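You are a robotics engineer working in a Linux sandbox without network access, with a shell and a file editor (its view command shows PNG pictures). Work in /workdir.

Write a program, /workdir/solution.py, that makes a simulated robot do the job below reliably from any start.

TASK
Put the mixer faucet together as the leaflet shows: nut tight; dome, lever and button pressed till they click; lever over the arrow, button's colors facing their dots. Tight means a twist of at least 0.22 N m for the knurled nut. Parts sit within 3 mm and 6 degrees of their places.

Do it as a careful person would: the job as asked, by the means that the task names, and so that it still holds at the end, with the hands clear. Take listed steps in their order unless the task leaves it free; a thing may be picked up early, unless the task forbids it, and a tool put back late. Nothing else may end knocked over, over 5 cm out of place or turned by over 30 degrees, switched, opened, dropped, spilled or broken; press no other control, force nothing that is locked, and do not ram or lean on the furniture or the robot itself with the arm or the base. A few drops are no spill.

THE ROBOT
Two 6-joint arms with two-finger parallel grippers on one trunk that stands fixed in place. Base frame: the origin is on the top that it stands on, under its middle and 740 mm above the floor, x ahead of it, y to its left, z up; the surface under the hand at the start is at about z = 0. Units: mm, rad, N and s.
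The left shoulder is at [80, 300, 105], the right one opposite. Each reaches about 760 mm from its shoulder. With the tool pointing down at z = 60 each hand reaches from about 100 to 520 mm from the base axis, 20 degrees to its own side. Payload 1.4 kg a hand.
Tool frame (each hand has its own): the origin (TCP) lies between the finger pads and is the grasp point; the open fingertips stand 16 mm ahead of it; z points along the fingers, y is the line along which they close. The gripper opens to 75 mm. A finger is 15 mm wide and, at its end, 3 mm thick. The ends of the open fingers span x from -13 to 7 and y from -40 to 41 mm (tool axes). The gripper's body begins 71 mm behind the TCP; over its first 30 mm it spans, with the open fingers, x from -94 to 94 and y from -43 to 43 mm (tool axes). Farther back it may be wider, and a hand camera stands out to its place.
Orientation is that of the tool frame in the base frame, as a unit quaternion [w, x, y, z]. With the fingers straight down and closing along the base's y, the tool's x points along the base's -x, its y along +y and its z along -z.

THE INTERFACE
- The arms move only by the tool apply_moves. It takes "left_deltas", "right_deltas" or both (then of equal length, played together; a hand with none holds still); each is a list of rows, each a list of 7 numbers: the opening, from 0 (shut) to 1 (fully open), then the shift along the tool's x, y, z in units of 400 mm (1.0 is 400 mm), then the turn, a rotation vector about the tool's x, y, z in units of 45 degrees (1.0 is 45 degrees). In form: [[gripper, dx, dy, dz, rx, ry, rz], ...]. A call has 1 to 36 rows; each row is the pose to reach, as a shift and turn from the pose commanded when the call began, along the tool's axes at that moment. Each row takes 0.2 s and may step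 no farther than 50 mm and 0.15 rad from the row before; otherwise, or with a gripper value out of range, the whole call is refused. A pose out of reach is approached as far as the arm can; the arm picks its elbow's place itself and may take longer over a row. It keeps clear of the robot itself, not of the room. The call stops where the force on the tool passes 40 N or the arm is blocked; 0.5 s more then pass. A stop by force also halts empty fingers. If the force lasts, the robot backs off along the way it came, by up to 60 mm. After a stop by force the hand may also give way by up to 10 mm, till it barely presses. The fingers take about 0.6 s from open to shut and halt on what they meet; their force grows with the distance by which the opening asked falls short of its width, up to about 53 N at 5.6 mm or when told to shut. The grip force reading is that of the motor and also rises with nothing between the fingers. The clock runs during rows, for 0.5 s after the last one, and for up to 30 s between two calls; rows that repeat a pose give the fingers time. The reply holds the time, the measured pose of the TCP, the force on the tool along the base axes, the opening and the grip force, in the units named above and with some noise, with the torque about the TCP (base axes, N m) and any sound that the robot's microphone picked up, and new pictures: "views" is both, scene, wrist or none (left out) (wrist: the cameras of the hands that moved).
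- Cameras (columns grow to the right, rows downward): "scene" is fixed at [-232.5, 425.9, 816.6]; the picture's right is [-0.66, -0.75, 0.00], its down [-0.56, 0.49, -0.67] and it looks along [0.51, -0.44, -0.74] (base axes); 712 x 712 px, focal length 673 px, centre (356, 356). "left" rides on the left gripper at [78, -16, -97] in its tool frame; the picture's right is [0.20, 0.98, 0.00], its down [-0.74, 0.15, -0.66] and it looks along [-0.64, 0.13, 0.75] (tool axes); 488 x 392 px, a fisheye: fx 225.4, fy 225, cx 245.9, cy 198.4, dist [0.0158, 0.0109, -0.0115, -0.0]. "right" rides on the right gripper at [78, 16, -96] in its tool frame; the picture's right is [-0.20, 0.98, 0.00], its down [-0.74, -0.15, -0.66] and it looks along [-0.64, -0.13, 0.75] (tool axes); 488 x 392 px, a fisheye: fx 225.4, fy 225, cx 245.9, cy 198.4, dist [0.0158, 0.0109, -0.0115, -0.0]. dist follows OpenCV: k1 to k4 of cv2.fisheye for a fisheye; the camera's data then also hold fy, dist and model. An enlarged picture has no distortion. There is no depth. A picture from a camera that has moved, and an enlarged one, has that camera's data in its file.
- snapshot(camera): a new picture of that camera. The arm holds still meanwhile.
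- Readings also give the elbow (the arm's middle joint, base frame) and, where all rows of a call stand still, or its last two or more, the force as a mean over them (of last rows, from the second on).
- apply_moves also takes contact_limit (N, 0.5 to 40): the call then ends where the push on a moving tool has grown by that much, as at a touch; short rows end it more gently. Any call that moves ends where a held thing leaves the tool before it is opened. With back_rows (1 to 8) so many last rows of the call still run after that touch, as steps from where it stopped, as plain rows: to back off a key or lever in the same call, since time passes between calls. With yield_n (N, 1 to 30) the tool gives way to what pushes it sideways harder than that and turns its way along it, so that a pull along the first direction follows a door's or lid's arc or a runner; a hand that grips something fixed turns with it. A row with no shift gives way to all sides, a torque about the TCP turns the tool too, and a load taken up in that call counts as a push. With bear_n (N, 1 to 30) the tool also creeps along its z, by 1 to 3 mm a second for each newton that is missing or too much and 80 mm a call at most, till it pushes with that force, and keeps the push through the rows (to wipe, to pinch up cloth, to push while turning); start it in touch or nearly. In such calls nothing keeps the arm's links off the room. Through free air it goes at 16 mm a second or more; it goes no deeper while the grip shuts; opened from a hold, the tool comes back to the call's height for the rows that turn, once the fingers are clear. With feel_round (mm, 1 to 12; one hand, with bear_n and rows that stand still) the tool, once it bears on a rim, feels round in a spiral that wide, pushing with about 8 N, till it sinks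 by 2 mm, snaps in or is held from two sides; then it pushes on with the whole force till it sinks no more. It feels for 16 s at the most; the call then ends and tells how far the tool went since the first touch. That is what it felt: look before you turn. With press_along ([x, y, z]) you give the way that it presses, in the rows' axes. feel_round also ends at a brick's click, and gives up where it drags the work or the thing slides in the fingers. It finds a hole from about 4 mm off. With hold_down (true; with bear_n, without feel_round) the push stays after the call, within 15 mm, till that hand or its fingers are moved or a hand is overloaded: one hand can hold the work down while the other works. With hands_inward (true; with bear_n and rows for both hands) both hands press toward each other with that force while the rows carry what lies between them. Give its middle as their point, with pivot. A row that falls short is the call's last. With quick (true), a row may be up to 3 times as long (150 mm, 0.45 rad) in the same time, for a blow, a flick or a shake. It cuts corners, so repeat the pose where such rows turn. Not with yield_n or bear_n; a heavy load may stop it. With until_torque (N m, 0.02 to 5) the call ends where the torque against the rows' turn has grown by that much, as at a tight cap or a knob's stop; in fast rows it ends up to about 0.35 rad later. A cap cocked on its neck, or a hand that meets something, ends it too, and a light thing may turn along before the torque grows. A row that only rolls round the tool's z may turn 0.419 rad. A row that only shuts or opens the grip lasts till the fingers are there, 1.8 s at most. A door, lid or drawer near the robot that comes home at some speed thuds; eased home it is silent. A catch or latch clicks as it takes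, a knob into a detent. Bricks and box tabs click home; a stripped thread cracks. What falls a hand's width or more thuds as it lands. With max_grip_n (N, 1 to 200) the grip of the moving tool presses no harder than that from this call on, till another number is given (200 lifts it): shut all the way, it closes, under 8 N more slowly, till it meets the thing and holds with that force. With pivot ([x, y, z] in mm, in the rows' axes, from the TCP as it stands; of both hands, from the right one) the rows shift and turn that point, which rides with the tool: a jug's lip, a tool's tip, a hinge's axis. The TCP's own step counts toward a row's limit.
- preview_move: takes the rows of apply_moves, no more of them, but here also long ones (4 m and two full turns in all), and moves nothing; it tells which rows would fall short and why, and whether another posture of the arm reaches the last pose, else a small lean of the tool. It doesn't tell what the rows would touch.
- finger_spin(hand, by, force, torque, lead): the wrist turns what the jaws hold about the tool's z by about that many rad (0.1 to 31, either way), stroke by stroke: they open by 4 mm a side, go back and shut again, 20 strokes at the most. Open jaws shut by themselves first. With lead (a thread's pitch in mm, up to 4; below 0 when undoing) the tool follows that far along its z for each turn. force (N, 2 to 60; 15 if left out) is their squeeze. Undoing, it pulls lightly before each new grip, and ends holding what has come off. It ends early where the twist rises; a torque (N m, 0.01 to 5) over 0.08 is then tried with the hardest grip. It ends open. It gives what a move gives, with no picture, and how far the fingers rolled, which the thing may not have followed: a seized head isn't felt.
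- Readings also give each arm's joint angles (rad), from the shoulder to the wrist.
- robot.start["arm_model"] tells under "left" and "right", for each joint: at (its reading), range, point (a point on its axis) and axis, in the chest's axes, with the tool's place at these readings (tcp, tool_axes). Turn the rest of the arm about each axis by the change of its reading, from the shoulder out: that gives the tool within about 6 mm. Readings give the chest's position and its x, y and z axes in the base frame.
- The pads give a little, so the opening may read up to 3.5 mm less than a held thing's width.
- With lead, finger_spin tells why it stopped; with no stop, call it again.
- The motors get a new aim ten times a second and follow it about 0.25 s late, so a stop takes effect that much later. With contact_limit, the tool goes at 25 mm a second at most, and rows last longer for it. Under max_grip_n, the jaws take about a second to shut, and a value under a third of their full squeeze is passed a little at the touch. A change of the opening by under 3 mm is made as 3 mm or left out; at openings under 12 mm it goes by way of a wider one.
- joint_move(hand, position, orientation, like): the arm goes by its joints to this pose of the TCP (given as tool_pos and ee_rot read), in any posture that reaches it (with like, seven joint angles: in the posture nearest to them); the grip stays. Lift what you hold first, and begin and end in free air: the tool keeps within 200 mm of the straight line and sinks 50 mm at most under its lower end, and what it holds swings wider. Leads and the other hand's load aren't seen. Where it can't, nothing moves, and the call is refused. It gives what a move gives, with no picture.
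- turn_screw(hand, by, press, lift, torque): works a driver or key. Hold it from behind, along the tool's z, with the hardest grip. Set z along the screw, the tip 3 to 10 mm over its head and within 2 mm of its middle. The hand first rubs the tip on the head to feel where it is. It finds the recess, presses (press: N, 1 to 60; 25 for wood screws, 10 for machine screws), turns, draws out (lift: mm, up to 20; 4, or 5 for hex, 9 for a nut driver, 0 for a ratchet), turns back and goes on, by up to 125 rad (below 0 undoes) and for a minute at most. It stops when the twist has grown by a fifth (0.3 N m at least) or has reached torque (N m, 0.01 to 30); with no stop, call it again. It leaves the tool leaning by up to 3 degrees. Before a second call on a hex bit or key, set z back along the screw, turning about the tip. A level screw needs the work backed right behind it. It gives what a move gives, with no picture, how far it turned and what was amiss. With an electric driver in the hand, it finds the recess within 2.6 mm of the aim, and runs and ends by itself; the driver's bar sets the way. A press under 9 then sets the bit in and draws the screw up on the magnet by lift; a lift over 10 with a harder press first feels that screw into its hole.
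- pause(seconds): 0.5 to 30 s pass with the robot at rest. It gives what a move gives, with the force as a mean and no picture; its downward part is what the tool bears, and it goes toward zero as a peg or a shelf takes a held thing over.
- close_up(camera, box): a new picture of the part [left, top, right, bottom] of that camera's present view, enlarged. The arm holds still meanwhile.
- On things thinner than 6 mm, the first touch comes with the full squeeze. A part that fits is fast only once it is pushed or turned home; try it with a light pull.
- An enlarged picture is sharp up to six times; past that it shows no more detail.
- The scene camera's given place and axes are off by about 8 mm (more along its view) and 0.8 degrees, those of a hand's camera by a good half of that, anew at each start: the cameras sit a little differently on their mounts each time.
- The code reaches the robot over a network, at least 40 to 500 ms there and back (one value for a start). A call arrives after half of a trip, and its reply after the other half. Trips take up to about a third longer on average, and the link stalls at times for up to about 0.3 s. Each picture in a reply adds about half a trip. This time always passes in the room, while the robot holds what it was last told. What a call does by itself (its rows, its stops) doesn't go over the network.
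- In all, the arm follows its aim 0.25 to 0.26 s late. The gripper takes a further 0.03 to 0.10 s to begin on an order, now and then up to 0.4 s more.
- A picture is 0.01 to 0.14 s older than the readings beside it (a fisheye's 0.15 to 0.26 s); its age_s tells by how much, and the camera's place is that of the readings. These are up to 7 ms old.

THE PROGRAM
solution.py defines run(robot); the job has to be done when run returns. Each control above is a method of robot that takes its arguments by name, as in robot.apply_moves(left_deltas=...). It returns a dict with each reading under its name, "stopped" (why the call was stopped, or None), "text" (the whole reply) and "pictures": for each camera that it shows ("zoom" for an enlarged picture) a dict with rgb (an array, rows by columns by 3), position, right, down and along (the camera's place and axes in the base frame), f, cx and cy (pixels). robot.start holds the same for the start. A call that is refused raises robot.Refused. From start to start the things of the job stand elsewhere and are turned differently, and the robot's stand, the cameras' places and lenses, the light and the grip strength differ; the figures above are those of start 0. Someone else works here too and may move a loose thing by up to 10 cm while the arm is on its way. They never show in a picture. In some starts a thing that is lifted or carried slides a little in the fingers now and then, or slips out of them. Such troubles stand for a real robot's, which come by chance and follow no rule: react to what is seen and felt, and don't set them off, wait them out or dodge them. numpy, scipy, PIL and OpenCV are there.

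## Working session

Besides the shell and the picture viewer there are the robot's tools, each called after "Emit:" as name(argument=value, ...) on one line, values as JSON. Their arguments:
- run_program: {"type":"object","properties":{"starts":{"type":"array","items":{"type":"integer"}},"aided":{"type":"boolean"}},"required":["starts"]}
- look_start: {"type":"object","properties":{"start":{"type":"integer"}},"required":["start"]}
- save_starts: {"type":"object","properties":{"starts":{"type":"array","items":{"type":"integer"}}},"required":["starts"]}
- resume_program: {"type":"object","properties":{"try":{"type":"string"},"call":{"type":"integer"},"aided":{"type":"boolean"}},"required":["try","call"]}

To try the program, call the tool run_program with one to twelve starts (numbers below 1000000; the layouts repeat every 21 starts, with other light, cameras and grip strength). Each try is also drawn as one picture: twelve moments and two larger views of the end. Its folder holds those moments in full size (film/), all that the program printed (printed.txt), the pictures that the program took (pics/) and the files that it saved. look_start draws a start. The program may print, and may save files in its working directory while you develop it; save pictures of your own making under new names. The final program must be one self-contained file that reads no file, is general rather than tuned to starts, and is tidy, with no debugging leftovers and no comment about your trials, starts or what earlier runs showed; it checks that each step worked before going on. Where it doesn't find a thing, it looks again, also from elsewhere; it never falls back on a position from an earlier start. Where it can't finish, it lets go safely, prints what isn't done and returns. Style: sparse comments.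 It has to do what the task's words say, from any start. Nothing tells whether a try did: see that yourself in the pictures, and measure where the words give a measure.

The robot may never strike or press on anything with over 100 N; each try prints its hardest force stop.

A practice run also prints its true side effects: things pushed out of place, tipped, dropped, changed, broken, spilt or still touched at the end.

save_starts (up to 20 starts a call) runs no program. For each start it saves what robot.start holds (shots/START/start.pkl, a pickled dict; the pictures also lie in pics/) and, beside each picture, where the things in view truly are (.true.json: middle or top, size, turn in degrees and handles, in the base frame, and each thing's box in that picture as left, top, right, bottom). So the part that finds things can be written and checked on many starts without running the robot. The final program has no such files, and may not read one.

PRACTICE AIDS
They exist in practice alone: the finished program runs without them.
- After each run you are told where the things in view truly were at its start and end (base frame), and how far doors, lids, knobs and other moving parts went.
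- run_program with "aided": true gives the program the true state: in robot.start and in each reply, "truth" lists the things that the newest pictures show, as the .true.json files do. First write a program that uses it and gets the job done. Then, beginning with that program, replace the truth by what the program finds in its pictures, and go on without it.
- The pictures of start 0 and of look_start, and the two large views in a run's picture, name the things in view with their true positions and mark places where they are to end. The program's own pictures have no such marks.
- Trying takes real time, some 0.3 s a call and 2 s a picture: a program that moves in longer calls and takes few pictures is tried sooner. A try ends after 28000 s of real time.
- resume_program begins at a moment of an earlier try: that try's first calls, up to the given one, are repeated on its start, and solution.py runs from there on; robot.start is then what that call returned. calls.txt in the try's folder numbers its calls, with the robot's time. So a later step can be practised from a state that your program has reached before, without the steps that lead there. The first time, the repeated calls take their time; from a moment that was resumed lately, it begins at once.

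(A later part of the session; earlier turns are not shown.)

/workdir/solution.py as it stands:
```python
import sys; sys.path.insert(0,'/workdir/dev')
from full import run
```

```bash
cd /workdir; sed -n 1,290p src/f_job.py
```

```text
# ---------------------------------------------------------------- the job

TILES = [(30, -400), (-140, -400), (-140, -210), (30, -210), (-140, 0), (30, 210), (-140, 210), (-140, 400), (30, 400)]
TWIST, PITCH = 0.35, 2.0


class Job:
    def __init__(self, robot):
        self.robot, self.sounds = robot, []
        self.arms = [Arm(robot, name, self.sounds) for name in ("left", "right")]
        self.cell = Cell(self.arms)
        self.parts, self.block = self.cell.parts, self.cell.block
        self.granite, self.views, self.done = None, [], []

    # ---- getting about

    def travel(self, arm, goal):
        """Moves an arm to joint angles, with the other one out of the way."""
        other = self.cell.other(arm)
        if not other.load and abs(other.motors - other.parking()).max() > 0.1:
            self.move(other, other.parking())
        self.move(arm, goal)

    def move(self, arm, goal):
        aims, last = [arm.aim], arm.motors
        for stop in self.cell.route(arm, goal):
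            if abs(stop - last).max() > 1e-6:
                aims, last = aims + arm.swing(aims[-1], stop) + [stop], stop
        arm.go(aims[1:] + [goal])

    def turn_to(self, point, radius, distance, elevation, arms=None, skip=None):
        """Brings the camera that is best placed to bear on a point, and gives its arm."""
        options = [(*self.cell.viewpoint(arm, point, distance, elevation, radius, skip), arm) for arm in arms or self.arms]
        cost, motors, arm = min(options, key=lambda option: option[0])
        if not np.isfinite(cost):
            raise NoView("no camera gets a view")
        self.travel(arm, motors)
        return arm

    def look_at(self, point, radius, *where):
        return self.turn_to(point, radius, *where).look(point + radius * np.r_[np.eye(3), -np.eye(3)])

    # ---- finding things

    def find_block(self):
        """Lays the world frame on the block. Till it is found, the arms keep well away from the table's far sides."""
        stand = shift(-260, -90, 0)
        for arm in self.arms:
            arm.stand = stand
        picture = self.robot.start["pictures"]["scene"]
        views = itertools.chain([View(picture, stand @ camera_pose(picture))],
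                                (self.look_at(vector(20, y, 0), 160, 360, rad(60), self.arms[:1]) for y in (-120, 0, -240, -60, -180)))
        for view in views:
            T = spot_block(view)
            if T is not None:
                for arm in self.arms:
                    arm.stand = inv(level(T)) @ stand
                return
        raise Trouble("the faucet block is not found")

    def calibrate(self):
        shots = []
        for arm in self.arms:
            for motors in self.postures(arm):
                self.travel(arm, motors)
                view = arm.look(SLAB_CORNERS, 20)
                T = spot_block(view)
                if T is not None:
                    shots.append((arm, view, fit([view], BLOCK, T, [0.3] * 3 + [40] * 3, (6, 4, 3, 2, 1.5, 1, 1))[0]))
        self.granite = Granite([view for _, view, _ in shots], [T for *_, T in shots])
        shots = [(arm, view, self.granite.track(view, T)) for arm, view, T in shots]
        for arm in self.arms:
            own = [(view, T) for owner, view, T in shots if owner is arm and T is not None]
            if len(own) < 6:
                raise Trouble(f"the {arm.name} camera does not see the block well enough")
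            print(f"{arm.name} arm calibrated to {arm.calibrate(*zip(*own)):.1f} mm")

    def postures(self, arm):
        """Unlike postures in which the camera sees the block."""
        x, y, z, azimuth, lean, roll = self.cell.dice.uniform([-170, -80, 170, -1.9, -0.6, -0.5], [30, 240, 280, 1.9, 0.8, 0.5], (8000, 6)).T
        tools = shift(x, arm.side * y, z) @ leaning(arm.azimuth([0, 0]) + azimuth, lean) @ turn(roll, 0, 0)
        motors, eyes = arm.motors_for(tools), at(tools, arm.mount[:3, 3])
        uv = arm.fisheye(at(inv(tools @ arm.mount), MARKS))
        motors = motors[(room(motors) > 0.08) & ((uv > [90, 35]) & (uv < [400, 150])).all((1, 2))
                        & (eyes[:, 2] > 0.6 * norm(eyes, axis=1)) & (eyes[:, 0] < -20)]
        gaps = self.cell.gaps(arm, motors, arm.opening)
        motors = motors[np.delete(gaps, [4, 5, 6], 1).min(1) > MARGIN]
        chosen = [motors[norm(motors - motors.mean(0), axis=1).argmin()]]
        while len(chosen) < 11:
            chosen.append(motors[norm((motors[:, None] - chosen) * [2, 2, 2, 2, 1.5, 1], axis=-1).min(1).argmax()])
        return chosen[:1] + sorted(chosen[1:], key=lambda q: q[5])

    def overview(self, x, y):
        view = self.look_at(vector(x, y, 10), 160, 330, rad(62))
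        view.blank(at(self.block.pose, BLOCK.skin[BLOCK.skin[:, 2] < SLAB + 1]))
        return view

    def survey(self):
        self.views = []
        for x, y in TILES:
            with contextlib.suppress(NoView):
                self.views.append(self.overview(x, y))
        self.cell.trays = spot_trays(self.views)
        note_trays(self)  #D

    def sightings(self, part, views):
        known = [thing for thing in self.cell.things() if thing not in self.cell.trays]
        found = [sighting for view in views for sighting in sightings(view, part, known, self.cell.dice)]
        return sorted(found, key=lambda sighting: -sighting[0])

    def find(self, part):
        """Looks closely wherever the wide views hint at the part; takes new ones if that fails."""
        part.lose()
        for attempt in range(4):
            if attempt or not self.views:
                self.survey()
            elif part.last_seen is not None:
                self.views = [self.overview(*at(part.last_seen, part.shape.middle)[:2])]
            tried = []
            for _, poses in self.sightings(part, self.views):
                point = at(poses[0], part.shape.middle)
                if len(tried) < 4 and all(norm(point - other) > 30 for other in tried):
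                    tried.append(point)
                    with contextlib.suppress(NoView):
                        if self.identify(part, point):
                            return
            if part.last_seen is not None and self.inspect(part, 0.62 - 0.05 * attempt):
                return
        raise Missing(f"the {part.name} is not found")

    def identify(self, part, point):
        view = self.look_at(point, norm(part.shape.half) + 25, 260, rad(65 if part.shape is CARTRIDGE else 50))
        found, best = self.sightings(part, [view])[:4], 0
        doubt, twin = [0.08, 0.08, 0.1, 2.5, 2.5, 4], {FOOT: GLIDE, GLIDE: FOOT}.get(part.shape)
        for rating, poses in found:
            if best and rating < found[0][0] - 0.12:
                break
            poses = self.cell.dice.choice(poses, 3000)
            propped = poses @ about(part.shape.middle, twist((self.cell.dice.normal(size=(3000, 6)) * [0.25, 0.25, 0.25, 3, 3, 3]).T))
            T, score = self.weigh(part, [view], poses, doubt, propped)
            if twin and refine([view], twin, raised(T, np.array([-8, 0, 8])), doubt)[1] > score:
                continue
            score = (score + view.rate(part.shape, T[None], 1.2)[0]) / 2
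            note("find", part, view, T, score)  #D
            merit = score - 0.05 * (tilt(T) > FALLEN)
            if score > part.clear and merit > best:
                best = merit
                part.pose = lug_turn(view, T) if part.shape is CARTRIDGE else button_end(view, T) if part.shape is BUTTON else T
        return best > 0

    def sharpen(self, part, views, guesses, doubt):
        """The part's pose near the guesses, and how well the views bear it out."""
        first = np.reshape(guesses, (-1, 4, 4))[0]
        screens = [thing for thing in self.cell.things(part) if norm(thing.middle() - first[:3, 3]) < 200]
        T, score = refine(views, part.shape, guesses, doubt, screens=screens)
        if part.shape is BUTTON and tilt(T) < FALLEN:
            return button_turn(views, T), score
        return T if part.keyed and part.shape is not BUTTON else T @ turn(0, 0, -heading(inv(first) @ T)), score

    def weigh(self, part, views, expected, doubt, *unexpected):
        """As sharpen; a pose from one of the unexpected sets is taken only if it fits clearly better."""
        T, score = self.sharpen(part, views, expected, doubt)
        rivals = [self.sharpen(part, views, poses, [0.06, 0.06, 0.09, 1.5, 1.5, 1.5]) for poses in unexpected]
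        other, better = max(rivals, key=lambda result: result[1], default=(T, score))
        if rivals: print("   weigh", round(score, 2), [round(s, 2) for _, s in rivals], (inv(T) @ other)[:3, 3], np.degrees(rotvec(inv(T) @ other)))  #D
        return (other, better) if better > score + 0.06 else (T, score)

    def sight_block(self, arm):
        """The block's pose as the arm now sees it. Follows the block if it has been moved."""
        view = arm.look(at(self.block.pose, SLAB_CORNERS), 10)
        T = self.granite.track(view, self.block.pose)
        if T is None:
            T = spot_block(view)
            T = None if T is None else self.granite.track(view, T)
        if T is None:
            return self.block.pose
        change = level(T) @ inv(self.block.pose)
        if norm(at(change, at(self.block.pose, SLAB_CORNERS)) - at(self.block.pose, SLAB_CORNERS), axis=1).max() > 6:
            for thing in [self.block] + self.done:
                thing.pose = change @ thing.pose
            raise Trouble("the block has moved")
        return T

    def inspect(self, part, least=0.47):
        """Measures where a part sits on the faucet, from more sides if it is not plainly in its seat; False if it is not there."""
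        dice, views, results = self.cell.dice, [], []
        last = part.last_seen if part.pose is None else part.pose
        seat = at_height(self.block.pose, part.seat) @ turn(0, 0, heading(inv(self.block.pose) @ last))
        highest = np.clip(last[2, 3], part.seat + 6, part.entry) + 6 - part.seat
        lift = dice.uniform(0, highest, 3000)
        x, y, roll, pitch, yaw = dice.normal(size=(5, 3000))
        home = raised(seat, lift / highest * (1 + (part.drop + 2) * part.loose)) @ turn(0, 0, 0.1 * yaw)
        high = raised(seat, lift) @ turn(*[roll, pitch] * (0.015 + lift / 150), 0.1 * yaw)
        cocked = shift(2 * x, 2 * y, lift) @ seat @ about(part.shape.middle * UP, turn(0.35 * roll, 0.35 * pitch, 0.3 * yaw))
        size = norm(part.shape.half)
        for elevation in rad([50, 60, 40] if part.shape is BUTTON else [32, 42, 25]):
            arm = self.turn_to(at(seat, part.shape.middle), size, 170 + size, elevation, skip=part)
            T = self.sight_block(arm)
            views.append(arm.look(np.r_[at(seat, part.shape.skin), at(raised(seat, highest), part.shape.skin)], 12))
            views[-1].camera = self.block.pose @ inv(T) @ views[-1].camera
            T, score = self.weigh(part, views, home, [0.025, 0.025, 0.05, 0.6, 0.6, 1.5], high, cocked)
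            note("seat", part, views[-1], T, score)  #D
            if score > least and T[2, 3] > part.seat - 2:
                results.append(T)
                if score > 0.57 and self.seated(part, T):
                    break
        if results:
            part.pose = results[-1]
        return bool(results)

    def on_faucet(self, T):
        return norm((T - self.block.pose)[:2, 3]) < 12 and T[2, 3] > SLAB - 5

    def seated(self, part, T):
        return self.on_faucet(T) and T[2, 3] < part.seat + 2 + (part.drop + 2) * part.loose and tilt(T) < rad(5 + 3 * part.loose)

    def askew(self, part):
        return heading(inv(self.block.pose) @ part.pose)

    # ---- handling

    def targets(self, part):
        """The poses that a part should get to next, what speaks against each, and the height from which it comes."""
        if part.fallen:
            return *self.cell.ways_up(part), LIFT
        yaws = rad(range(-90, 91, 15) if part.shape is SPOUT else [0])
        lowest = part.seat + part.drop
        return at_height(self.block.pose, lowest) @ turn(0, 0, yaws), (yaws != 0) + abs(yaws) / 2, self.top() + 20 - lowest

    def top(self):
        return max(thing.points()[:, 2].max() for thing in [self.block] + self.done if thing.shape is not SPOUT)

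    def take(self, arm, part, grasp):
        """Closes the fingers on a part, looking at it again and again on the way down."""
        arm.opening = part.opening
        part.failed_grasps.append(part.pose @ grasp)
        self.travel(arm, arm.motors_for(raised(part.pose @ grasp, LIFT)))
        for heights in ((35,), (20, 12), ()):
            view = arm.look(part.core(part.pose), 12)
            T, score = self.sharpen(part, [view], part.pose, [0.03, 0.03, 0.1, 4, 4, 2])
            note("pre", part, view, T, score)  #D
            if score < 0.5:
                part.lose()
                raise Trouble(f"the {part.name} is no longer there")
            part.pose = T
            for height in heights:
                arm.creep(raised(T @ grasp, height))
        arm.descend(T @ grasp, [0, 0, 12], 1.0)
        arm.grip(0, max_grip_n=200)
        print("  grasp miss", at(arm.tool, [0, 0, 12]) - at(T @ grasp, [0, 0, 12]), "width", arm.width, arm.force)  #D
        if not -4 < arm.width - part.width < 1.8:
            part.lose()
            raise Trouble(f"the fingers missed the {part.name}")
        part.failed_grasps.pop()
        arm.load, arm.hold = part, inv(arm.tool) @ T

    def release(self, arm):
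        part = arm.unload()
        arm.grip(part.opening - 2)
        self.withdraw(arm)

    def withdraw(self, arm):
        """Lifts a hand, with its load or with open fingers, clear of what lies under it."""
        if not arm.load and arm.opening == 0:
            arm.grip(arm.width + 8)
        low = (arm.carried if arm.load else arm.tool @ shift(0, 0, 16))[:3, 3]
        near = norm((low - self.block.pose[:3, 3])[:2]) < 60
        height = (self.top() + 25 if near else LIFT + 15) - low[2]
        if height > 5:
            arm.rise(height)

    def check_hold(self, arm):
        """Measures how the part lies in the fingers, and gives how far it has moved there."""
        part, guess = arm.load, arm.carried
        view = arm.look(part.core(guess), 16)
        x, z, pitch, yaw = (self.cell.dice.normal(size=(2500, 4)) * [6, 6, 0.15, 0.25 * part.keyed]).T
        slips = arm.tool @ shift(x, 0, z) @ about([0, 0, 10], turn(0, pitch, 0)) @ arm.hold @ turn(0, 0, yaw)
        T, score = self.weigh(part, [view], guess, [0.04] * 3 + [1.2] * 3, slips)
        note("hand", part, view, T, score)  #D
        print("   moved in hand", (inv(guess) @ T)[:3, 3], np.degrees(rotvec(inv(guess) @ T)))  #D
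        arm.hold = inv(arm.tool) @ T
        return norm(at(T, part.shape.skin) - at(guess, part.shape.skin), axis=1).max()

    def move_part(self, part):
        """Takes a part to the faucet, or to a stop on the way."""
        targets, penalties, above = self.targets(part)
        plan = self.cell.plan(part, targets, penalties, above)
        if not plan:
            for arm in self.arms:
                self.put_aside(arm)
```

```bash
cd /workdir; sed -n 290,560p src/f_job.py
```

```text
                self.put_aside(arm)
            part.lose()
            raise Trouble(f"no hand can move the {part.name}")
        arm, grasp, goal = plan
        print(part.name, arm.name, round(self.cell.cost, 1), "spare", part.opening - part.width, "h", at(grasp, [0, 0, 16])[2].round(), pp(goal), "lean", np.degrees(np.arcsin(-grasp[2, 0])).round())  #D
        if not arm.load:
            self.take(arm, part, grasp)
            self.withdraw(arm)
        self.travel(arm, arm.motors_for(raised(goal, above if self.on_faucet(goal) else LIFT) @ inv(arm.hold)))
        if self.check_hold(arm) > 8:
            return
        if self.on_faucet(goal):
            checkpoint(self, "hover " + part.name)  #D
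            self.insert(arm, goal)
        else:
            fallen = part.fallen
            self.set_down(arm, goal)
            if fallen:
                part.lose()

    def drag(self, ring):
        """Slides a ring out of a tight place with the shut fingers in its hole, and gives whether it did."""
        path = self.cell.way_out(ring)
        if path is None:
            return False
        low, high = np.percentile(ring.points()[:, 2], [0, 100])
        azimuth, lean = np.reshape(np.meshgrid(rad(range(0, 360, 15)), rad([8, 15, 22, 29])), (2, -1))
        tips = inv(ring.pose) @ shift(*ring.middle()[:2], 0) @ fingertips(azimuth, lean, -5, max(high - 7, low + 0.3))
        width, ring.width, ring.opening = ring.width, 0, 0
        try:
            choice = self.cell.choose(ring, path[[0, -1]], tips, abs(lean - rad(20)))
            if choice:
                arm, grasp = choice
                self.take(arm, ring, grasp)
                arm.creep(path @ grasp)
                arm.unload().lose()
        finally:
            ring.width = width
        return bool(choice)

    def set_down(self, arm, goal):
        arm.descend(goal @ inv(arm.hold), arm.hold[:3, 3], 1.5)
        self.release(arm)

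    def insert(self, arm, goal):
        part = arm.load
        mouth, above = vector(0, 0, part.entry), part.entry - goal[2, 3]
        arm.descend(raised(goal, above + 12) @ inv(arm.hold), arm.hold[:3, 3], 1.5)
        off = at(self.sight_block(arm), mouth) - at(self.block.pose, mouth)
        print("  trim", off)  #D
        goal = shift(*off) @ goal
        self.check_hold(arm)
        arm.descend(raised(goal, above + 3) @ inv(arm.hold), arm.hold[:3, 3], 0.5)
        print("  settle", (arm.carried - raised(goal, above + 3))[:3, 3], pp(arm.carried))  #D
        self.sounds.clear()
        self.slide(arm, goal, 2.5 if part.shape is BUTTON else 4)
        self.release(arm)

    def slide(self, arm, goal, slack):
        """Lowers the held part to the goal, wiggling it where it catches farther above than slack."""
        step, depth = 6.0, goal[2, 3]
        while arm.carried[2, 3] > depth + 2:
            before, lead = arm.carried[2, 3], arm.lead
            aim = max(before - step, depth - 1)
            arm.creep(at_height(goal, np.linspace(before, aim, 4)[1:]) @ inv(arm.hold))
            print("    slide", round(aim, 1), pp(arm.carried), arm.force)  #D
            if arm.carried[2, 3] < before - 0.4 * (before - aim):
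                step = min(step + 3, 15)
            elif arm.carried[2, 3] < depth + slack:
                break
            else:
                arm.lead, step = lead, 6.0
                self.wiggle(arm, goal)

    def wiggle(self, arm, goal):
        """Rubs the held part to and fro in a star under a light push, till it sinks."""
        top, lag, bias = arm.carried[2, 3], 5.0, np.zeros(2)
        for k in range(32):
            here = (arm.carried - goal)[:2, 3]
            spot = min(2 + 0.15 * k, 5) * np.array([np.cos(2.7 * k), np.sin(2.7 * k)])
            way = unit(spot - here)
            aims = np.linspace(here + 0.7 * lag * way, spot + lag * way, 4) + bias
            rocking = np.linspace(0, (-1) ** k * min(0.02 + 0.005 * k, 0.14), 4) * (arm.load.shape in (CARTRIDGE, LEVER))
            arm.trace(shift(*aims.T, 0) @ at_height(goal, top) @ turn(0, 0, rocking) @ inv(arm.hold), 2 + k / 16)
            print("    wiggle", k, spot, round(lag, 1), bias, pp(arm.carried), arm.force)  #D
            if arm.carried[2, 3] < max(top - 2.5, goal[2, 3] + 2):
                return
            short = spot - (arm.carried - goal)[:2, 3]
            lag, bias = np.clip(lag + 0.6 * short @ way, 1, 14), np.clip(bias + 0.3 * short, -6, 6)
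        raise Trouble(f"the {arm.load.name} does not go on")

    def press(self, part):
        """Pushes on the part's top with the fingertips, ever harder, and gives whether it has clicked."""
        azimuth, lean = np.reshape(np.meshgrid(rad(range(0, 360, 10)), rad(range(6, 42, 7))), (2, -1))
        tips = fingertips(azimuth, lean, 2.5, part.shape.middle[2] + part.shape.half[2])
        choice = self.cell.choose(part, part.pose[None], raised(tips, 3), ((lean - rad(13)) / rad(15)) ** 2)
        if not choice:
            raise Trouble(f"no hand can press the {part.name}")
        arm, T = choice[0], part.pose @ raised(choice[1], -3)
        arm.opening, heard = part.span, len(self.sounds)
        self.travel(arm, arm.motors_for(raised(T, 35)))
        T = shift(*(at(self.sight_block(arm), T[:3, 3]) - at(self.block.pose, T[:3, 3]))[:2], 0) @ T
        arm.descend(raised(T, 2.5), [6, 0, 16], 0.6)
        for force in range(3, 52 if not self.clicked() else 16 if part.shape is BUTTON else 28, 4):
            stop = arm.trace(T, force)
            print("  push", force, at(arm.tool, [6, 0, 16]), np.degrees(rotvec(arm.tool @ inv(T))), arm.force, arm.width)  #D
            if stop or len(self.sounds) > heard or arm.force[2] > 32:
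                break
        arm.trace(T)
        arm.rise(35)
        part.loose = not self.clicked()
        return not part.loose

    def clicked(self):
        return self.sounds[-1:] not in ([], ["pop"])

    def swivel(self, part):
        """Turns a part on the faucet toward the arrow."""
        for angle in -self.askew(part) * np.array([1, 0.5, 0.25]):
            choice = self.cell.choose(part, part.pose @ turn(0, 0, np.linspace(0, angle, 7)), *grasps(part))
            if choice:
                break
        else:
            raise Trouble(f"no hand can turn the {part.name}")
        arm, grasp = choice
        self.take(arm, part, raised(grasp, -1.5 * (part.shape is BUTTON)))
        arc = about(self.block.pose[:3, 3], turn(0, 0, np.linspace(0, angle, 12))) @ arm.tool
        arm.creep(arc)
        arm.creep(arc[-1])
        self.release(arm)
        part.leeway = min(part.leeway + rad(0.4), rad(4.5))

    def strokes(self, nut):
        """The arm and the longest clockwise sweep of its tool round the nut."""
        sweeps = []
        for arm, lean in itertools.product(self.arms, rad([15, 22, 29])):
            azimuths = arm.azimuth(nut.pose[:3, 3]) + rad(np.arange(80, -81, -8))
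            tools = shift(*self.block.pose[:2, 3], 0) @ fingertips(azimuths, lean, 8 * lean - 6.5, nut.pose[2, 3] + 5)
            motors = arm.motors_for(raised(tools[:, None], np.array([-6, 10, 50])))
            free = room(motors).min(1) > 0.08
            free[free] = self.cell.gaps(arm, motors[free, 1:], 75, nut).min((1, 2)) > 3
            sweeps += [(arm, tools[list(run)]) for ok, run in itertools.groupby(range(len(free)), lambda i: free[i]) if ok]
        arm, sweep = max(sweeps + [(None, [])], key=lambda option: len(option[1]))
        if len(sweep) < 6:
            raise Trouble("no hand can turn the nut")
        return arm, sweep

    def tighten(self, nut):
        """Screws the nut down, stroke by stroke, till it resists the twist in two strokes running."""
        arm, sweep = self.strokes(nut)
        arm.opening, tight = 75, False
        self.travel(arm, arm.motors_for(raised(sweep[0], 50)))
        for _ in range(4 + 200 // (len(sweep) - 1)):
            arm.descend(sweep[0], [0, 0, 12], 1.5)
            arm.grip(0, max_grip_n=19)
            if abs(arm.width - nut.width) > 4:
                raise Trouble("the fingers missed the nut")
            start = heading(arm.tool)
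            stop = arm.trace(between(sweep[0], sweep[5], angle=0.025) if tight else sweep[1:], 3, until_torque=TWIST)
            turned = (start - heading(arm.tool) + 0.3) % (2 * np.pi) - 0.3
            print("  stroke", np.degrees(turned).round(1), stop, arm.reply[arm.name + "_wrist_torque"], arm.width)  #D
            resists = bool(stop) or arm.torque[2] > TWIST
            arm.grip(75)
            if stop and "torque" not in stop:
                raise Trouble(f"the {arm.name} hand stopped: {stop}")
            if resists and tight:
                nut.loose = False
                return self.withdraw(arm)
            tight = resists
            sweep = raised(sweep, -PITCH * turned / (2 * np.pi))
            arm.trace(sweep[int(max(turned, 0) / rad(8))::-1])
        raise Trouble("the nut does not get tight")

    # ---- the whole

    def advance(self, part):
        """Takes the next step toward a part's being mounted, and gives whether it is."""
        for arm in self.arms:
            self.withdraw(arm)
        part.loose |= part.snaps and self.sounds[-1:] == ["pop"]
        if part.pose is None:
            self.find(part)
        held = any(arm.load for arm in self.arms)
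        if held or not self.on_faucet(part.pose):
            if held or part.keyed or not self.drag(part):
                self.move_part(part)
            return False
        if not self.inspect(part):
            if part not in self.done:
                part.lose()
            raise Trouble(f"the {part.name} is not seen on the faucet")
        seated = part in self.done or self.seated(part, part.pose)
        if part.shape is NUT and part.pose[2, 3] < part.seat + part.drop + 4 and (part.loose or not seated):
            self.tighten(part)
        elif not seated:
            self.move_part(part)
        elif part.keyed and part.shape is not CARTRIDGE and abs(self.askew(part)) > part.leeway + rad(5) * part.loose:
            self.swivel(part)
        elif not part.loose:
            return True
        elif not self.press(part):
            print(f"The {part.name} does not click.")
            self.move_part(part)
        return False

    def mount(self, part):
        self.sounds.clear()
        for _ in range(14):
            try:
                if self.advance(part):
                    return
            except (Trouble, ValueError) as trouble:
                print(f"{part.name}: {trouble}")
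        raise Trouble(f"the {part.name} is not in its place")

    def assemble(self):
        self.find_block()
        self.calibrate()
        checkpoint(self, "calibrated")  #D
        for part in self.parts:
            self.find(part)
        checkpoint(self, "found")  #D
        for part in self.parts:
            self.mount(part)
            self.done.append(part)
            if part.shape is SPOUT:  # from now on, fingers on its collar would also grip the nut
                part.grip_x, part.width, part.opening, part.grips = OUTLET, 25, 40, {88: 0, 94: 0.6}
            checkpoint(self, "done " + part.name)  #D
        for part in self.parts:
            if part.shape in (SPOUT, LEVER):
                self.mount(part)

    def retire(self):
        """Sets down whatever a hand still holds and parks both arms."""
        for arm in self.arms:
            with contextlib.suppress(Trouble):
                self.withdraw(arm)
                self.put_aside(arm)
        for arm in self.arms:
            with contextlib.suppress(Trouble):
                self.move(arm, arm.parking())

    def put_aside(self, arm):
        if not arm.load:
            return
        spots = np.concatenate([self.cell.free_spots(arm.load, attitude) for attitude in (arm.load.rests[0], pose(arm.load.pose[:3, :3], 0))])
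        spins = turn(0, 0, rad([0] if arm.load.keyed else range(0, 360, 20)))
        spots = raised((spots[:, None] @ spins)[:, :, None], np.array([0, 4, 8])).reshape(-1, 4, 4)
        cost = self.cell.effort(arm, arm.load, spots, inv(arm.hold)[None])[:, 0] + spots[:, 2, 3]
        if np.isfinite(cost).any():
            self.travel(arm, arm.motors_for(raised(spots[cost.argmin()], LIFT) @ inv(arm.hold)))
            self.set_down(arm, spots[cost.argmin()])


def run(robot):
    job = Job(robot)
    try:
        job.assemble()
        print("The faucet is assembled.")
    except (Trouble, Missing) as trouble:
        print(f"Stopped: {trouble}. Not mounted:", ", ".join(p.name for p in job.parts if p not in job.done) or "none")
    finally:
        job.retire()
```

```bash
cd /workdir/dev; cat harness.py full.py d1.py build.py ed.py k4.py; cat ../brief.sh; ls
```

```text
"""dev only: checkpoints, truth, pictures"""
import pickle, glob, os, time, sys, io, resource
import sol
from sol import *
np.set_printoptions(precision=2,suppress=True,linewidth=190)
ST=int(os.getcwd().split('start')[-1].split('_')[0]) if 'start' in os.getcwd() else -1
class Proxy:
    def __init__(s,robot): s.r=robot; s.start=robot.start; s.Refused=robot.Refused; s.n=0; s.t=robot.start['time_s']; s.t0=time.time(); s.truth=robot.start.get('truth'); s.pics=0; s.nt=0; s.wait=0
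    def __getattr__(s,k):
        f=getattr(s.r,k)
        def g(**kw):
            t=time.time(); r=f(**kw); s.wait+=time.time()-t; s.n+=1; s.t=r.get('time_s',s.t); s.last=r; s.nt=s.n if 'time_s' in r else s.nt
            if r.get('pictures'): s.pics+=1
            if r.get('truth'): s.truth=r['truth']
            if k in ('apply_moves','finger_spin','pause'):
                ex=[l for l in r['text'].split('\n') if not l.startswith(('time_s','left_','right_','chest','stops so far')) and 'joints allow' not in l]
                if ex: print('   [%d]'%s.n,' | '.join(ex)[:300])
            return r
        return g
class P(pickle.Pickler):
    def persistent_id(s,o):
        if isinstance(o,Proxy): return 'robot'
        if isinstance(o,Shape):
            for k,v in vars(sol).items():
                if v is o: return k
            for i,v in enumerate(TRAYS):
                if v is o: return 'TRAYS%d'%i
def unp(path,robot):
    class U(pickle.Unpickler):
        def persistent_load(s,k): return robot if k=='robot' else TRAYS[int(k[5:])] if k.startswith('TRAYS') else getattr(sol,k)
    return U(open(path,'rb')).load()
def save(job,label=''):
    r=job.robot; print(f'== CKPT call {r.nt} t={r.t} real={time.time()-r.t0:.0f} wait={r.wait:.0f} pics={r.pics} rss={resource.getrusage(0).ru_maxrss>>10} {label}')
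    P(open(f'ck_{r.t:.1f}.pkl','wb')).dump((r.n,job))
def restore(robot):
    if robot.t==0: return None
    f=sorted(glob.glob(f'/workdir/runs/*_start{ST}/ck_{robot.t:.1f}.pkl'))[-1]; robot.n,job=unp(f,robot); print('restored',f)
    for p,q in zip(job.parts,kit()):
        for k,v in vars(q).items():
            if k!='pose' and (k not in STATE or not hasattr(p,k)): setattr(p,k,v)
    if not hasattr(job,'sounds'):
        job.sounds=[]
        for a in job.arms: a.sounds=job.sounds
    for p in job.done:
        if p.shape is SPOUT: p.grip_x,p.width,p.opening,p.grips=OUTLET,25,40,{88:0,94:.6}
    return job
STATE=()
NAMES={'foot ring':'foot ring','lower glide ring':'glide ring','upper glide ring':'glide ring','spout':'swivel spout','cartridge':'valve cartridge','nut':'knurled nut','dome':'dome cover','lever':'faucet lever','button':'hot and cold button'}
def all_truth(st):
    import json
    T={}
    for s in range(st%21,42,21):
        for f in glob.glob(f'/workdir/shots/{s}/pics/*.true.json'):
            for t in json.load(open(f))['things']: T[(t['name'],tuple(t['centre']))]=t
        if T: break
    return list(T.values())
def seed(cell,truth):
    b=np.array([t for t in truth if t['name']=='faucet block'][0]['centre'])*[1,1,0]; used=[]
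    for p in cell.parts:
        c=[t for t in truth if t['name']==NAMES[p.name] and t not in used]
        if not c: print('no truth',p.name); continue
        t=c[0]; used.append(t); R=turn(0,0,rad(t['yaw']+90))@turn(0,-rad(t['tilt']),0)
        if p.shape is SPOUT and t['tilt']==80: R=pose(Rotation.from_matrix([[0,.16,.99],[-.96,-.26,.04],[.26,-.95,.16]]).as_matrix(),0)
        p.pose=shift(*(t['centre']-b))@R@shift(*-p.shape.middle)
    cell.trays=[Thing('tray',TRAYS[int(t['size'][2]<50)],shift(*(t['centre']-b)[:2],0)@turn(0,0,rad(t['yaw']+90))) for t in truth if t['name']=='parts tray' and t['size'][0]>200]
    cell.ground=FLOOR
def pp(T): return f"{T[:3,3]} yaw {np.degrees(heading(T)):.1f} tilt {np.degrees(tilt(T)):.1f}"
def draw(v,items,z=2):
    im=cv2.resize(v.rgb,None,fx=z,fy=z,interpolation=cv2.INTER_CUBIC)
    for shape,T in items:
        for u in v.pixel(at(T,shape.edges(at(inv(T),v.eye))[0])):
            if abs(u).max()<3000: cv2.circle(im,tuple(np.round((u+.5)*z-.5).astype(int).tolist()),2,(0,255,0),-1)
    return im
def pack(v): return dict(rgb=v.rgb,f=v.f,cx=v.centre[0]+.5,cy=v.centre[1]+.5,camera=v.camera,free=v.free>0)
def unpack(d):
    v=View(d,d['camera']); v.free=d['free'].astype(np.float32); return v
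class Fake:
    def __init__(s,st): s.start=pickle.load(open(f'/workdir/shots/{st}/start.pkl','rb'))
def offline(st):
    st%=21
    job=Job(Fake(st)); T=all_truth(st); seed(job.cell,T); b=[t for t in T if t['name']=='faucet block'][0]['centre']
    for a in job.arms: a.stand=shift(-b[0],-b[1],0); a.motors=a.aim=a.parking()
    return job
def note(label,part,view,T,score):
    n=len(glob.glob('v_*.jpg')); print(f'  {label} #{n} {part.name}: {pp(T)} score {score:.2f}')
    cv2.imwrite(f'v_{n:03}_{label}.jpg',draw(view,[(part.shape,T)])[...,::-1]); pickle.dump((label,part.name,pack(view),T,score),open(f'v_{n:03}.pkl','wb'))
sol.note=note; sol.pp=pp
if ST>=0: sys.stdout=open('log.txt','w',buffering=1)
STATE=('last_seen','loose','opening','failed_grasps','leeway')
View.__getstate__=lambda s:{k:({} if k=='edge_maps' else v) for k,v in vars(s).items()}
def note_trays(job):
    c=Cell(job.arms)
    try: seed(c,all_truth(ST))
    except Exception: pass
    for t in job.cell.trays: print('  tray',pp(t.pose),[pp(u.pose) for u in c.trays if u.shape is t.shape][:1])
    pickle.dump([(pack(v),None) for v in job.views],open('tiles.pkl','wb'))
def checkpoint(job,label):
    if label=='found':
        c=Cell(job.arms)
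        try:
            seed(c,all_truth(ST))
            for p in job.parts:
                q=min([q for q in c.parts if q.shape is p.shape and q.pose is not None],key=lambda q:norm(q.middle()-p.middle()))
                print(f'  err {p.name:17}',p.middle()-q.middle(),'yaw',np.degrees(wrap(heading(p.pose)-heading(q.pose))).round()*p.keyed,'tilt',np.degrees(tilt(p.pose)).round(),np.degrees(tilt(q.pose)).round())
        except Exception as e: print('no truth',e)
    if label.startswith('done') and job.robot.truth: print('  truth',[(t['name'][-8:],t['centre'],t['yaw'],t['tilt']) for t in job.robot.truth if t['name'] in (NAMES[job.done[-1].name],'faucet block')])
    save(job,label)
sol.note_trays=note_trays; sol.checkpoint=checkpoint
class Dry:
    Refused=KeyError
    def preview_move(s,**k): return {'text':''}
def ck(run,t):
    return unp(f'/workdir/runs/{run}/ck_{t}.pkl',Dry())[1]
from harness import *
def run(robot):
    robot=Proxy(robot); job=restore(robot)
    if not job: sol.run(robot); print('END',robot.t,time.time()-robot.t0); return
    job.block=job.cell.block; job.views=getattr(job,'views',[])
    try:
        for p in job.parts:
            if p.pose is None and p.last_seen is None: job.find(p)
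        for p in job.parts[len(job.done):]:
            job.mount(p); job.done.append(p); checkpoint(job,'done '+p.name)
            if p.shape is SPOUT: p.grip_x,p.width,p.opening,p.grips=OUTLET,25,40,{88:0,94:.6}
        for p in job.parts:
            if p.shape in (SPOUT,LEVER): job.mount(p)
        print('The faucet is assembled.')
    except (Trouble,Missing) as e: print('Stopped',e)
    job.retire()
"""drop test"""
from harness import *
import traceback
ORDER={26:[7,4,8,2,5,6,0,1,7,4,8,5],31:[4,8,7,5,6,2,0,4,8,7,3,6],35:[8,2,5,7,4,6,0,8,2,5,7,4],40:[2,7,4,8,6,5,1,0,2,7,4,8],29:[5,6,0,7,8,4,2,5,6,7,8,4]}
def load(robot):
    for f in sorted(glob.glob(f'/workdir/runs/03[69]_start{ST}/ck_*.pkl'),key=lambda f:float(f.split('ck_')[1][:-4])):
        n,job=unp(f,robot)
        if all(p.pose is not None for p in job.parts): break
    for p,q in zip(job.parts,kit()):
        for k,v in vars(q).items():
            if k!='pose': setattr(p,k,v)
    for a in job.arms: a.read(robot.start); a.slacken()
    job.block=job.cell.block
    for a in job.arms: job.move(a,a.parking())
    return job
def recover(job,part):
    """as mount, till the part is in a hand on its way to the faucet"""
    for k in range(10):
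        try:
            for a in job.arms: job.withdraw(a)
            if part.pose is None: job.find(part); print('FOUND',part.name,pp(part.pose),[(t['centre'],t['yaw'],t['tilt']) for t in job.robot.truth or [] if t['name']==NAMES[part.name]])
            if part.fallen or any(a.load for a in job.arms): t=time.time(); job.move_part(part); continue
            if not part.keyed and job.drag(part): continue
            plan=job.cell.plan(part,*job.targets(part))
            if not plan: print('NO PLAN'); part.lose(); continue
            arm,grasp,goal=plan
            job.take(arm,part,grasp); job.withdraw(arm); return arm,k
        except Trouble as e: print('TROUBLE',part.name,e)
    return None,k
def run(robot):
    robot=Proxy(robot); job=load(robot); dice=np.random.default_rng(ST); t0=time.time(); dead=set()
    for i in ORDER[ST]:
        if time.time()-t0>1500: break
        if i in dead: continue
        part=job.parts[i]; t=time.time()
        try:
            arm,k=recover(job,part)
            if not arm: print('RESULT',part.name,'cannot take'); dead.add(i); continue
            arm.trace(arm.tool@turn(0,dice.normal()*.15,0))
            print('DROP',part.name,pp(arm.carried)); arm.unload().lose(); arm.grip(arm.width+6); arm.grip(0); t=time.time()
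            arm,k=recover(job,part)
            print('RESULT',part.name,'ok' if arm else 'FAILED',k,round(time.time()-t))
            if arm: job.put_aside(arm)
            else: dead.add(i); job.retire()
        except Missing as e: print('RESULT',part.name,'MISSING',round(time.time()-t)); dead.add(i)
        except Exception: traceback.print_exc(file=sys.stdout); job.retire()
import glob,sys
s=''.join(open(f).read() for f in sorted(glob.glob('/workdir/src/[a-z]_*.py'))).rstrip()+'\n'
open('/workdir/dev/sol.py','w').write(s)
final=''.join(l for l in s.splitlines(True) if not l.rstrip().endswith('#D'))
open('/workdir/dev/final.py','w').write(final)
mode=(sys.argv+[''])[1]
if mode=='final': open('/workdir/solution.py','w').write(final)
elif mode: open('/workdir/solution.py','w').write(f"import sys; sys.path.insert(0,'/workdir/dev')\nfrom {mode} import run\n")
def sub(f,a,b,n=1):
    f='/workdir/'+f; s=open(f).read(); assert a in s,(f,a); open(f,'w').write(s.replace(a,b) if n==0 else s.replace(a,b,n))
def cut(f,a,b,new):
    f='/workdir/'+f; s=open(f).read(); i=s.index(a); j=s.index(b,i+1) if b else len(s); open(f,'w').write(s[:i]+new+s[j:])
from harness import *
job=ck('044_start70','603.2'); part=job.parts[2]; print(pp(part.pose))
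arm,g,goal=job.cell.plan(part,*job.targets(part)); print(job.cell.cost,pp(goal),at(g,[0,0,16]),np.degrees(np.arcsin(-g[2,0])))
V=[pickle.load(open(f'/workdir/runs/044_start70/v_{i:03}.pkl','rb')) for i in (25,26,27)]
b=hand(part.opening,arm.side)
for d in V:
    tool=d[2]['camera']@inv(arm.mount); T=V[1][3]
    gap=part.shape.distance(at(inv(T)@tool,b[:,:3]),60+0*b[:,3])-b[:,3]; i=np.argsort(gap)[:3]
    print(pp(d[3]),'| tool',tool[:3,3],tool[:3,2],tool[:3,1],'cam',d[2]['camera'][:3,3]); print('   ',gap[i],b[i].round().tolist(), 'cam',gap[-4:])
    tr=job.cell.trays[0]; gap=tr.shape.distance(at(inv(tr.pose)@tool,b[:,:3]),60+0*b[:,3])-b[:,3]; print('    tray',gap.min(),b[gap.argmin()])
for h in (70,35,20,12,0):
    tool=raised(V[1][3]@g,h); gap=part.shape.distance(at(inv(V[1][3])@tool,b[:,:3]),60+0*b[:,3])-b[:,3]; print(h,gap.min(),b[gap.argmin()],gap[-4:])
print(at(T,[OUTLET,0,90]))
#!/bin/bash
# brief.sh run [from] : log without the detail lines
grep -v "^    slide\|^    wiggle\|^  push\|^   slip\|^   moved\|^  pre \|^  grasp\|^  settle\|^  hand\|^  trim\|^  find\|^  tray\|^  err\|^  stroke\|^  truth" /workdir/runs/$1/log.txt | cut -c1-${2:-140}
__pycache__
b1.py
base.py
blk0.py
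build.py
cal1.py
cal2.py
cal3.pkl
cal3.py
cal4.py
cal5.py
cal6.pkl
cal6.py
cal7.py
cal8.py
cal_004_start0.pkl
cal_004_start18.pkl
d1.py
ds.py
e1.py
e2.py
ed.py
exp1.py
exp2.py
exp3.py
exp4.py
exp5.py
exp6.py
final.py
fr.py
full.py
g1.py
g2.py
g3.py
g4.py
g5.py
g6.py
geo.py
h1.py
h2.py
harness.py
k1.py
k1a.txt
k1b.txt
k2.py
k3.py
k4.py
kin.py
kin0.py
lay.py
o1.txt
o2.txt
p1.py
p10.py
p2.py
p3.py
p4.py
p5.py
p6.py
p7.py
p8.py
p9.py
probe1.py
probe1b.py
probe1c.py
probe1d.py
probe2.py
probe_rows.npy
r1.py
r2.py
r2s.txt
s1.py
sol.py
sol_old.py
src_ctx10
src_ctx5
src_ctx6
src_ctx7
src_ctx8
src_old
t1.py
t2.py
t3.py
t4.py
t5.py
t6.py
vis.py
w1.py
w10.py
w11.py
w12.py
w13.py
w14.py
w15.py
w16.py
w17.py
w18.py
w19.py
w2.py
w20.py
w21.py
w22.py
w23.py
w24.py
w25.py
w26.py
w3.py
w4.py
w5.py
w6.py
w7.py
w8.py
w9.py
x1.py
x2.py
x3.py
x4.py
x5.py
x6.py
x7.py
x8.py
```

```bash
cd /workdir; cp -r src dev/src_ctx11; cd dev; python3 build.py final; cd ..; ./brief.sh 044_start70 170 | tail -45; ls runs/044_start70/*.pkl | grep ck_
```

```text
spout left 4.7 spare 15 h 30.0 [ 0. -0. 48.] yaw -0.0 tilt 0.0 lean 29.0
spout: the spout is no longer there
   weigh 0.62 [0.59] [-3.26  3.69 -1.28] [4.12 0.35 1.42]
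   weigh 0.37 [0.39] [-14.15   3.86  11.75] [ 5.17 -7.76  4.68]
   weigh 0.31 [0.26] [ 2.28 -9.22  4.9 ] [ 16.22   0.09 -15.83]
   weigh 0.36 [0.4] [ 6.59  1.72 12.7 ] [ 6.1  -3.23 -1.55]
   weigh 0.54 [0.59] [ 3.06 -0.34 -2.8 ] [ 3.61  0.7  -1.39]
   weigh 0.35 [0.37] [ 8.71 -0.57  3.69] [  2.43 -22.19   3.45]
   weigh 0.35 [0.38] [-17.18  13.46   1.12] [13.14  2.24 -0.78]
   weigh 0.34 [0.37] [  6.25   1.88 -17.83] [ 6.42 11.33 -8.07]
   weigh 0.3 [0.37, 0.46] [ 22.59 -23.1    9.79] [-28.21 -16.86  23.86]
  seat #36 spout: [32.46 -1.16 58.55] yaw 70.8 tilt 33.4 score 0.46
   weigh 0.32 [0.37, 0.4] [23.05 -9.46 12.64] [-16.15 -22.91  32.62]
  seat #37 spout: [23.03  8.87 61.3 ] yaw 79.0 tilt 27.4 score 0.40
   weigh 0.32 [0.32, 0.35] [ 0.39  6.33 12.68] [  3.18  -1.78 -19.35]
  seat #38 spout: [-0.06 -0.9  44.94] yaw 45.7 tilt 1.9 score 0.32
   weigh 0.61 [0.71] [ 2.08 -1.48 -3.57] [ 4.17  0.04 -0.81]
spout left 16.7 spare 15 h 48.0 [-125.     -0.     27.86] yaw -17.7 tilt 91.7 lean 40.0
spout: the left arm finds no way
spout left 15.8 spare 15 h 48.0 [-125.      0.     26.67] yaw -17.9 tilt 90.2 lean 40.0
spout: the left arm finds no way
spout left 15.9 spare 15 h 48.0 [-125.      0.     26.67] yaw -17.9 tilt 90.2 lean 40.0
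spout: the left arm finds no way
spout left 15.8 spare 15 h 48.0 [-125.      0.     26.67] yaw -17.9 tilt 90.2 lean 40.0
spout: the left arm finds no way
spout left 15.8 spare 15 h 48.0 [-125.      0.     26.67] yaw -17.9 tilt 90.2 lean 40.0
spout: the left arm finds no way
spout left 15.8 spare 15 h 48.0 [-125.      0.     26.67] yaw -17.9 tilt 90.2 lean 40.0
spout: the left arm finds no way
spout left 15.8 spare 15 h 48.0 [-125.      0.     26.67] yaw -17.9 tilt 90.2 lean 40.0
spout: the left arm finds no way
spout left 15.8 spare 15 h 48.0 [-125.      0.     26.67] yaw -17.9 tilt 90.2 lean 40.0
spout: the left arm finds no way
spout left 15.8 spare 15 h 48.0 [-125.      0.     26.67] yaw -17.9 tilt 90.2 lean 40.0
spout: the left arm finds no way
spout left 15.8 spare 15 h 48.0 [-125.      0.     26.67] yaw -17.9 tilt 90.2 lean 40.0
spout: the left arm finds no way
spout left 15.8 spare 15 h 48.0 [-125.      0.     26.67] yaw -17.9 tilt 90.2 lean 40.0
spout: the left arm finds no way
spout left 15.9 spare 15 h 48.0 [-125.      0.     26.67] yaw -17.9 tilt 90.2 lean 40.0
spout: the left arm finds no way
spout left 15.8 spare 15 h 48.0 [-125.      0.     26.67] yaw -17.9 tilt 90.2 lean 40.0
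spout: the left arm finds no way
Stopped: the spout is not in its place. Not mounted: spout, upper glide ring, cartridge, nut, dome, lever, button
END 1512.7 2544.599766731262
runs/044_start70/ck_424.4.pkl
runs/044_start70/ck_477.0.pkl
runs/044_start70/ck_510.9.pkl
runs/044_start70/ck_559.2.pkl
runs/044_start70/ck_603.2.pkl
runs/044_start70/ck_97.1.pkl
```

```bash
cd /workdir; ./brief.sh 044_start66 170 | tail -32; ls runs/044_start66/*.pkl | grep ck_; cat dev/w20.py; cat dev/k1.py
```

```text
   weigh 0.35 [0.34, 0.18] [ 0.34 -0.99 -0.46] [-2.37  0.15  0.  ]
  seat #59 dome: [  0.04   0.09 123.85] yaw -24.3 tilt 0.3 score 0.35
   weigh 0.33 [0.34, 0.24] [-0.02  0.09  0.43] [ 0.93 -0.68  0.01]
  seat #60 dome: [  0.07   0.17 124.12] yaw -24.3 tilt 0.6 score 0.33
   weigh 0.36 [0.37, 0.36] [0.04 0.04 0.04] [ 0.12 -0.17 -0.  ]
  seat #61 dome: [  0.02   0.17 124.1 ] yaw -24.3 tilt 0.4 score 0.36
   weigh 0.42 [0.52] [3.69 2.36 1.81] [  5.53  -3.25 -23.82]
   weigh 0.41 [0.48] [ 3.42 -3.41  3.15] [-3.11 -5.28 12.97]
   weigh 0.32 [0.3] [ 2.37  2.19 -2.86] [-4.06  1.33 -9.61]
   weigh 0.39 [0.38, 0.56] [-7.44  7.5   6.83] [15.35 40.62 -9.05]
  seat #65 dome: [ -4.47   9.53 131.31] yaw -23.1 tilt 41.5 score 0.56
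   weigh 0.36 [0.36, 0.28] [-0.36 -0.46  2.6 ] [ 1.08 -4.72 -0.35]
  seat #66 dome: [  0.3    0.43 123.71] yaw -19.7 tilt 1.4 score 0.36
   weigh 0.38 [0.38, 0.37] [0.31 0.47 0.35] [ 0.66  0.99 -0.47]
  seat #67 dome: [ -0.01   0.1  124.72] yaw -19.7 tilt 1.9 score 0.38
   weigh 0.39 [0.44] [3.52 3.09 2.61] [  5.12  -4.2  -13.36]
   weigh 0.33 [0.32] [-2.4   0.34 -5.22] [10.    2.96 15.52]
   weigh 0.4 [0.4, 0.42] [-2.01  2.19  4.37] [39.98 15.08 -4.66]
  seat #70 dome: [  0.2    0.09 123.44] yaw -25.2 tilt 0.7 score 0.40
   weigh 0.35 [0.31, 0.35] [ 0.55  0.06 -0.08] [ -0.86   1.18 -12.71]
  seat #71 dome: [  0.25   0.08 123.45] yaw -25.2 tilt 0.7 score 0.35
   weigh 0.33 [0.32, 0.31] [ 0.57 -0.2  -0.03] [-1.19  1.18  0.06]
  seat #72 dome: [  0.11   0.45 123.49] yaw -25.2 tilt 1.3 score 0.33
   weigh 0.45 [0.45] [0.58 1.52 0.27] [ 3.88 -1.7  -4.96]
   weigh 0.37 [0.36, 0.28] [-0.18  0.55 -0.  ] [-1.27  0.88  0.01]
  seat #74 dome: [ -0.23   0.29 124.34] yaw -4.3 tilt 0.9 score 0.37
   weigh 0.38 [0.37, 0.37] [-0.07 -0.52  0.34] [-0.4  -0.17  0.08]
  seat #75 dome: [  0.27   0.35 123.87] yaw -4.3 tilt 0.9 score 0.38
   weigh 0.35 [0.35, 0.35] [-0.    0.18 -0.03] [0.3  0.09 0.02]
  seat #76 dome: [ -0.16   0.65 124.54] yaw -4.3 tilt 0.5 score 0.35
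Stopped: the dome is not found. Not mounted: dome, lever, button
END 1693.6 2559.5044796466827
runs/044_start66/ck_1097.7.pkl
runs/044_start66/ck_117.1.pkl
runs/044_start66/ck_372.7.pkl
runs/044_start66/ck_412.1.pkl
runs/044_start66/ck_446.6.pkl
runs/044_start66/ck_479.9.pkl
runs/044_start66/ck_528.7.pkl
runs/044_start66/ck_575.9.pkl
runs/044_start66/ck_686.5.pkl
runs/044_start66/ck_723.9.pkl
runs/044_start66/ck_747.2.pkl
runs/044_start66/ck_793.7.pkl
runs/044_start66/ck_831.8.pkl
runs/044_start66/ck_867.3.pkl
"""identify on stored find views of the drop test"""
from harness import *
import io,contextlib
for f in sys.argv[1:]:
    d=pickle.load(open('/workdir/runs/'+f+'.pkl','rb')); name=d[1]
    st=int(f.split('start')[1].split('/')[0]); job=offline(st); part=[p for p in job.parts if p.name==name][0]
    for p in job.parts: p.pose=None
    v=unpack(d[2]); job.look_at=lambda *a:v; res=[]
    sol.note=lambda l,p,v,T,s:res.append((T,round(float(s),2)))
    t=time.time()
    with contextlib.redirect_stdout(io.StringIO()): ok=job.identify(part,d[3][:3,3])
    print(f,name[:10],round(float(d[4]),2),int(np.degrees(tilt(d[3]))),'->',ok and int(np.degrees(tilt(part.pose))),[(s,int(norm((T-d[3])[:3,3])),int(np.degrees(tilt(T)))) for T,s in res],round(time.time()-t),flush=True)
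"""kinematic dry run: ideal robot, vision replaced by belief"""
from harness import *
import io, contextlib, traceback
class Ideal:
    class Refused(Exception): pass
    def __init__(s,job): s.job=job; s.t=0; s.turn=0; s.truth=None
    def preview_move(s,**k): return {'text':'every row is in reach'}
    def apply_moves(s,left_deltas=None,right_deltas=None,**o):
        arm=s.job.arms[left_deltas is None]; rows=np.array(left_deltas or right_deltas); s.t+=.2*len(rows)+.8
        P=twist(np.c_[rows[:,4:]*np.pi/4,rows[:,1:4]*400].T); D=inv(np.r_[np.eye(4)[None],P[:-1]])@P
        assert norm(D[:,:3,3],axis=1).max()<50 and norm(rotvec(D),axis=1).max()<.15,(norm(D[:,:3,3],axis=1).max(),norm(rotvec(D),axis=1).max())
        T=links(arm.side,arm.aim)[-1]@P[-1]; q=joints(arm.side,T); q=q if np.isfinite(q).all() else arm.aim; stop=None
        w=rows[-1,0]*75
        if w==0 and getattr(s,'part',None): w=s.part.width-1
        if 'until_torque' in o:
            s.turn+=.14*len(rows)
            if s.turn>19: stop='the torque grew'
        n=arm.name
        return {n+'_joint angles':np.insert(q,2,0),n+'_tool_pos':T[:3,3],n+'_grip_width':w,n+'_ft_force':[0,0,0],n+'_wrist_torque':[0,0,0],'text':'heard: snap' if s.pressing else '','stopped':stop}
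def settle(job,p):
    if p.pose is not None: return
    T=p.last_seen; r=max(p.rests,key=lambda r:r[2,:3]@T[2,:3]); c=np.cross(r[2,:3],T[2,:3]); a=np.arcsin(norm(c))
    if abs(T[2,2])<.35 and abs(r[2,2])<.3 and p.shape in (BUTTON,CARTRIDGE,NUT): a=0
    p.pose=p.resting(*T[:2,3],0,job.cell.floor(T[:3,3]),pose(T[:3,:3],0)@turn(*a*unit(c)))
def dry(st,verbose=False,spin=0):
    job=offline(st); r=job.robot=Ideal(job); r.pressing=False; job.block=job.cell.block
    for a in job.arms: a.robot=r; a.look=lambda *a,**k:None
    for p in job.parts:
        if p.pose is None: p.pose=p.resting(-120,100,0,0,p.rests[0])
    sol.note=lambda *a:None; sol.checkpoint=lambda *a:None
    job.sight_block=lambda arm:job.block.pose
    job.sharpen=lambda part,views,g,d:(np.reshape(g,(-1,4,4))[0],.8)
    job.check_hold=lambda arm:0
    def inspect(part):
        size=norm(part.shape.half); job.turn_to(part.middle(),size,170+size,rad(32),skip=part)
        part.pose=at_height(job.block.pose,part.seat+(part.drop if part.loose else 0))@turn(0,0,heading(part.pose))
        if spin and part in job.done and not getattr(part,'spun',0): part.spun=1; part.pose=part.pose@turn(0,0,spin)
        return True
    job.inspect=inspect; job.find_block=job.calibrate=lambda:None; job.find=lambda p:settle(job,p)
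    adv=job.advance; pr=job.press; ch=job.cell.choose
    def advance(p): r.part=p; return adv(p)
    def press(p):
        r.pressing=True
        try: return pr(p)
        finally: r.pressing=False
    def choose(part,*a):
        c=ch(part,*a)
        print('choose',part.name,c and (c[0].name,np.degrees(np.arcsin(-c[1][2,0])).round(),at(c[1],[0,0,16]).round())); return c
    job.advance=advance; job.press=press; job.cell.choose=choose
    out=io.StringIO(); t=time.time()
    with contextlib.redirect_stdout(out):
        try: job.assemble(); job.retire(); print('OK')
        except Exception: print(traceback.format_exc())
    print('start',st,'sim',round(r.t),'cpu',round(time.time()-t),'rss',resource.getrusage(0).ru_maxrss>>10)
    print('\n'.join('   '+l for l in out.getvalue().splitlines() if verbose or not l.startswith(('  grasp','  trim','  settle','    ','  push','  stroke'))),flush=True)
if __name__=='__main__':
    for st in sys.argv[1:]: dry(int(st),spin=.2)
```

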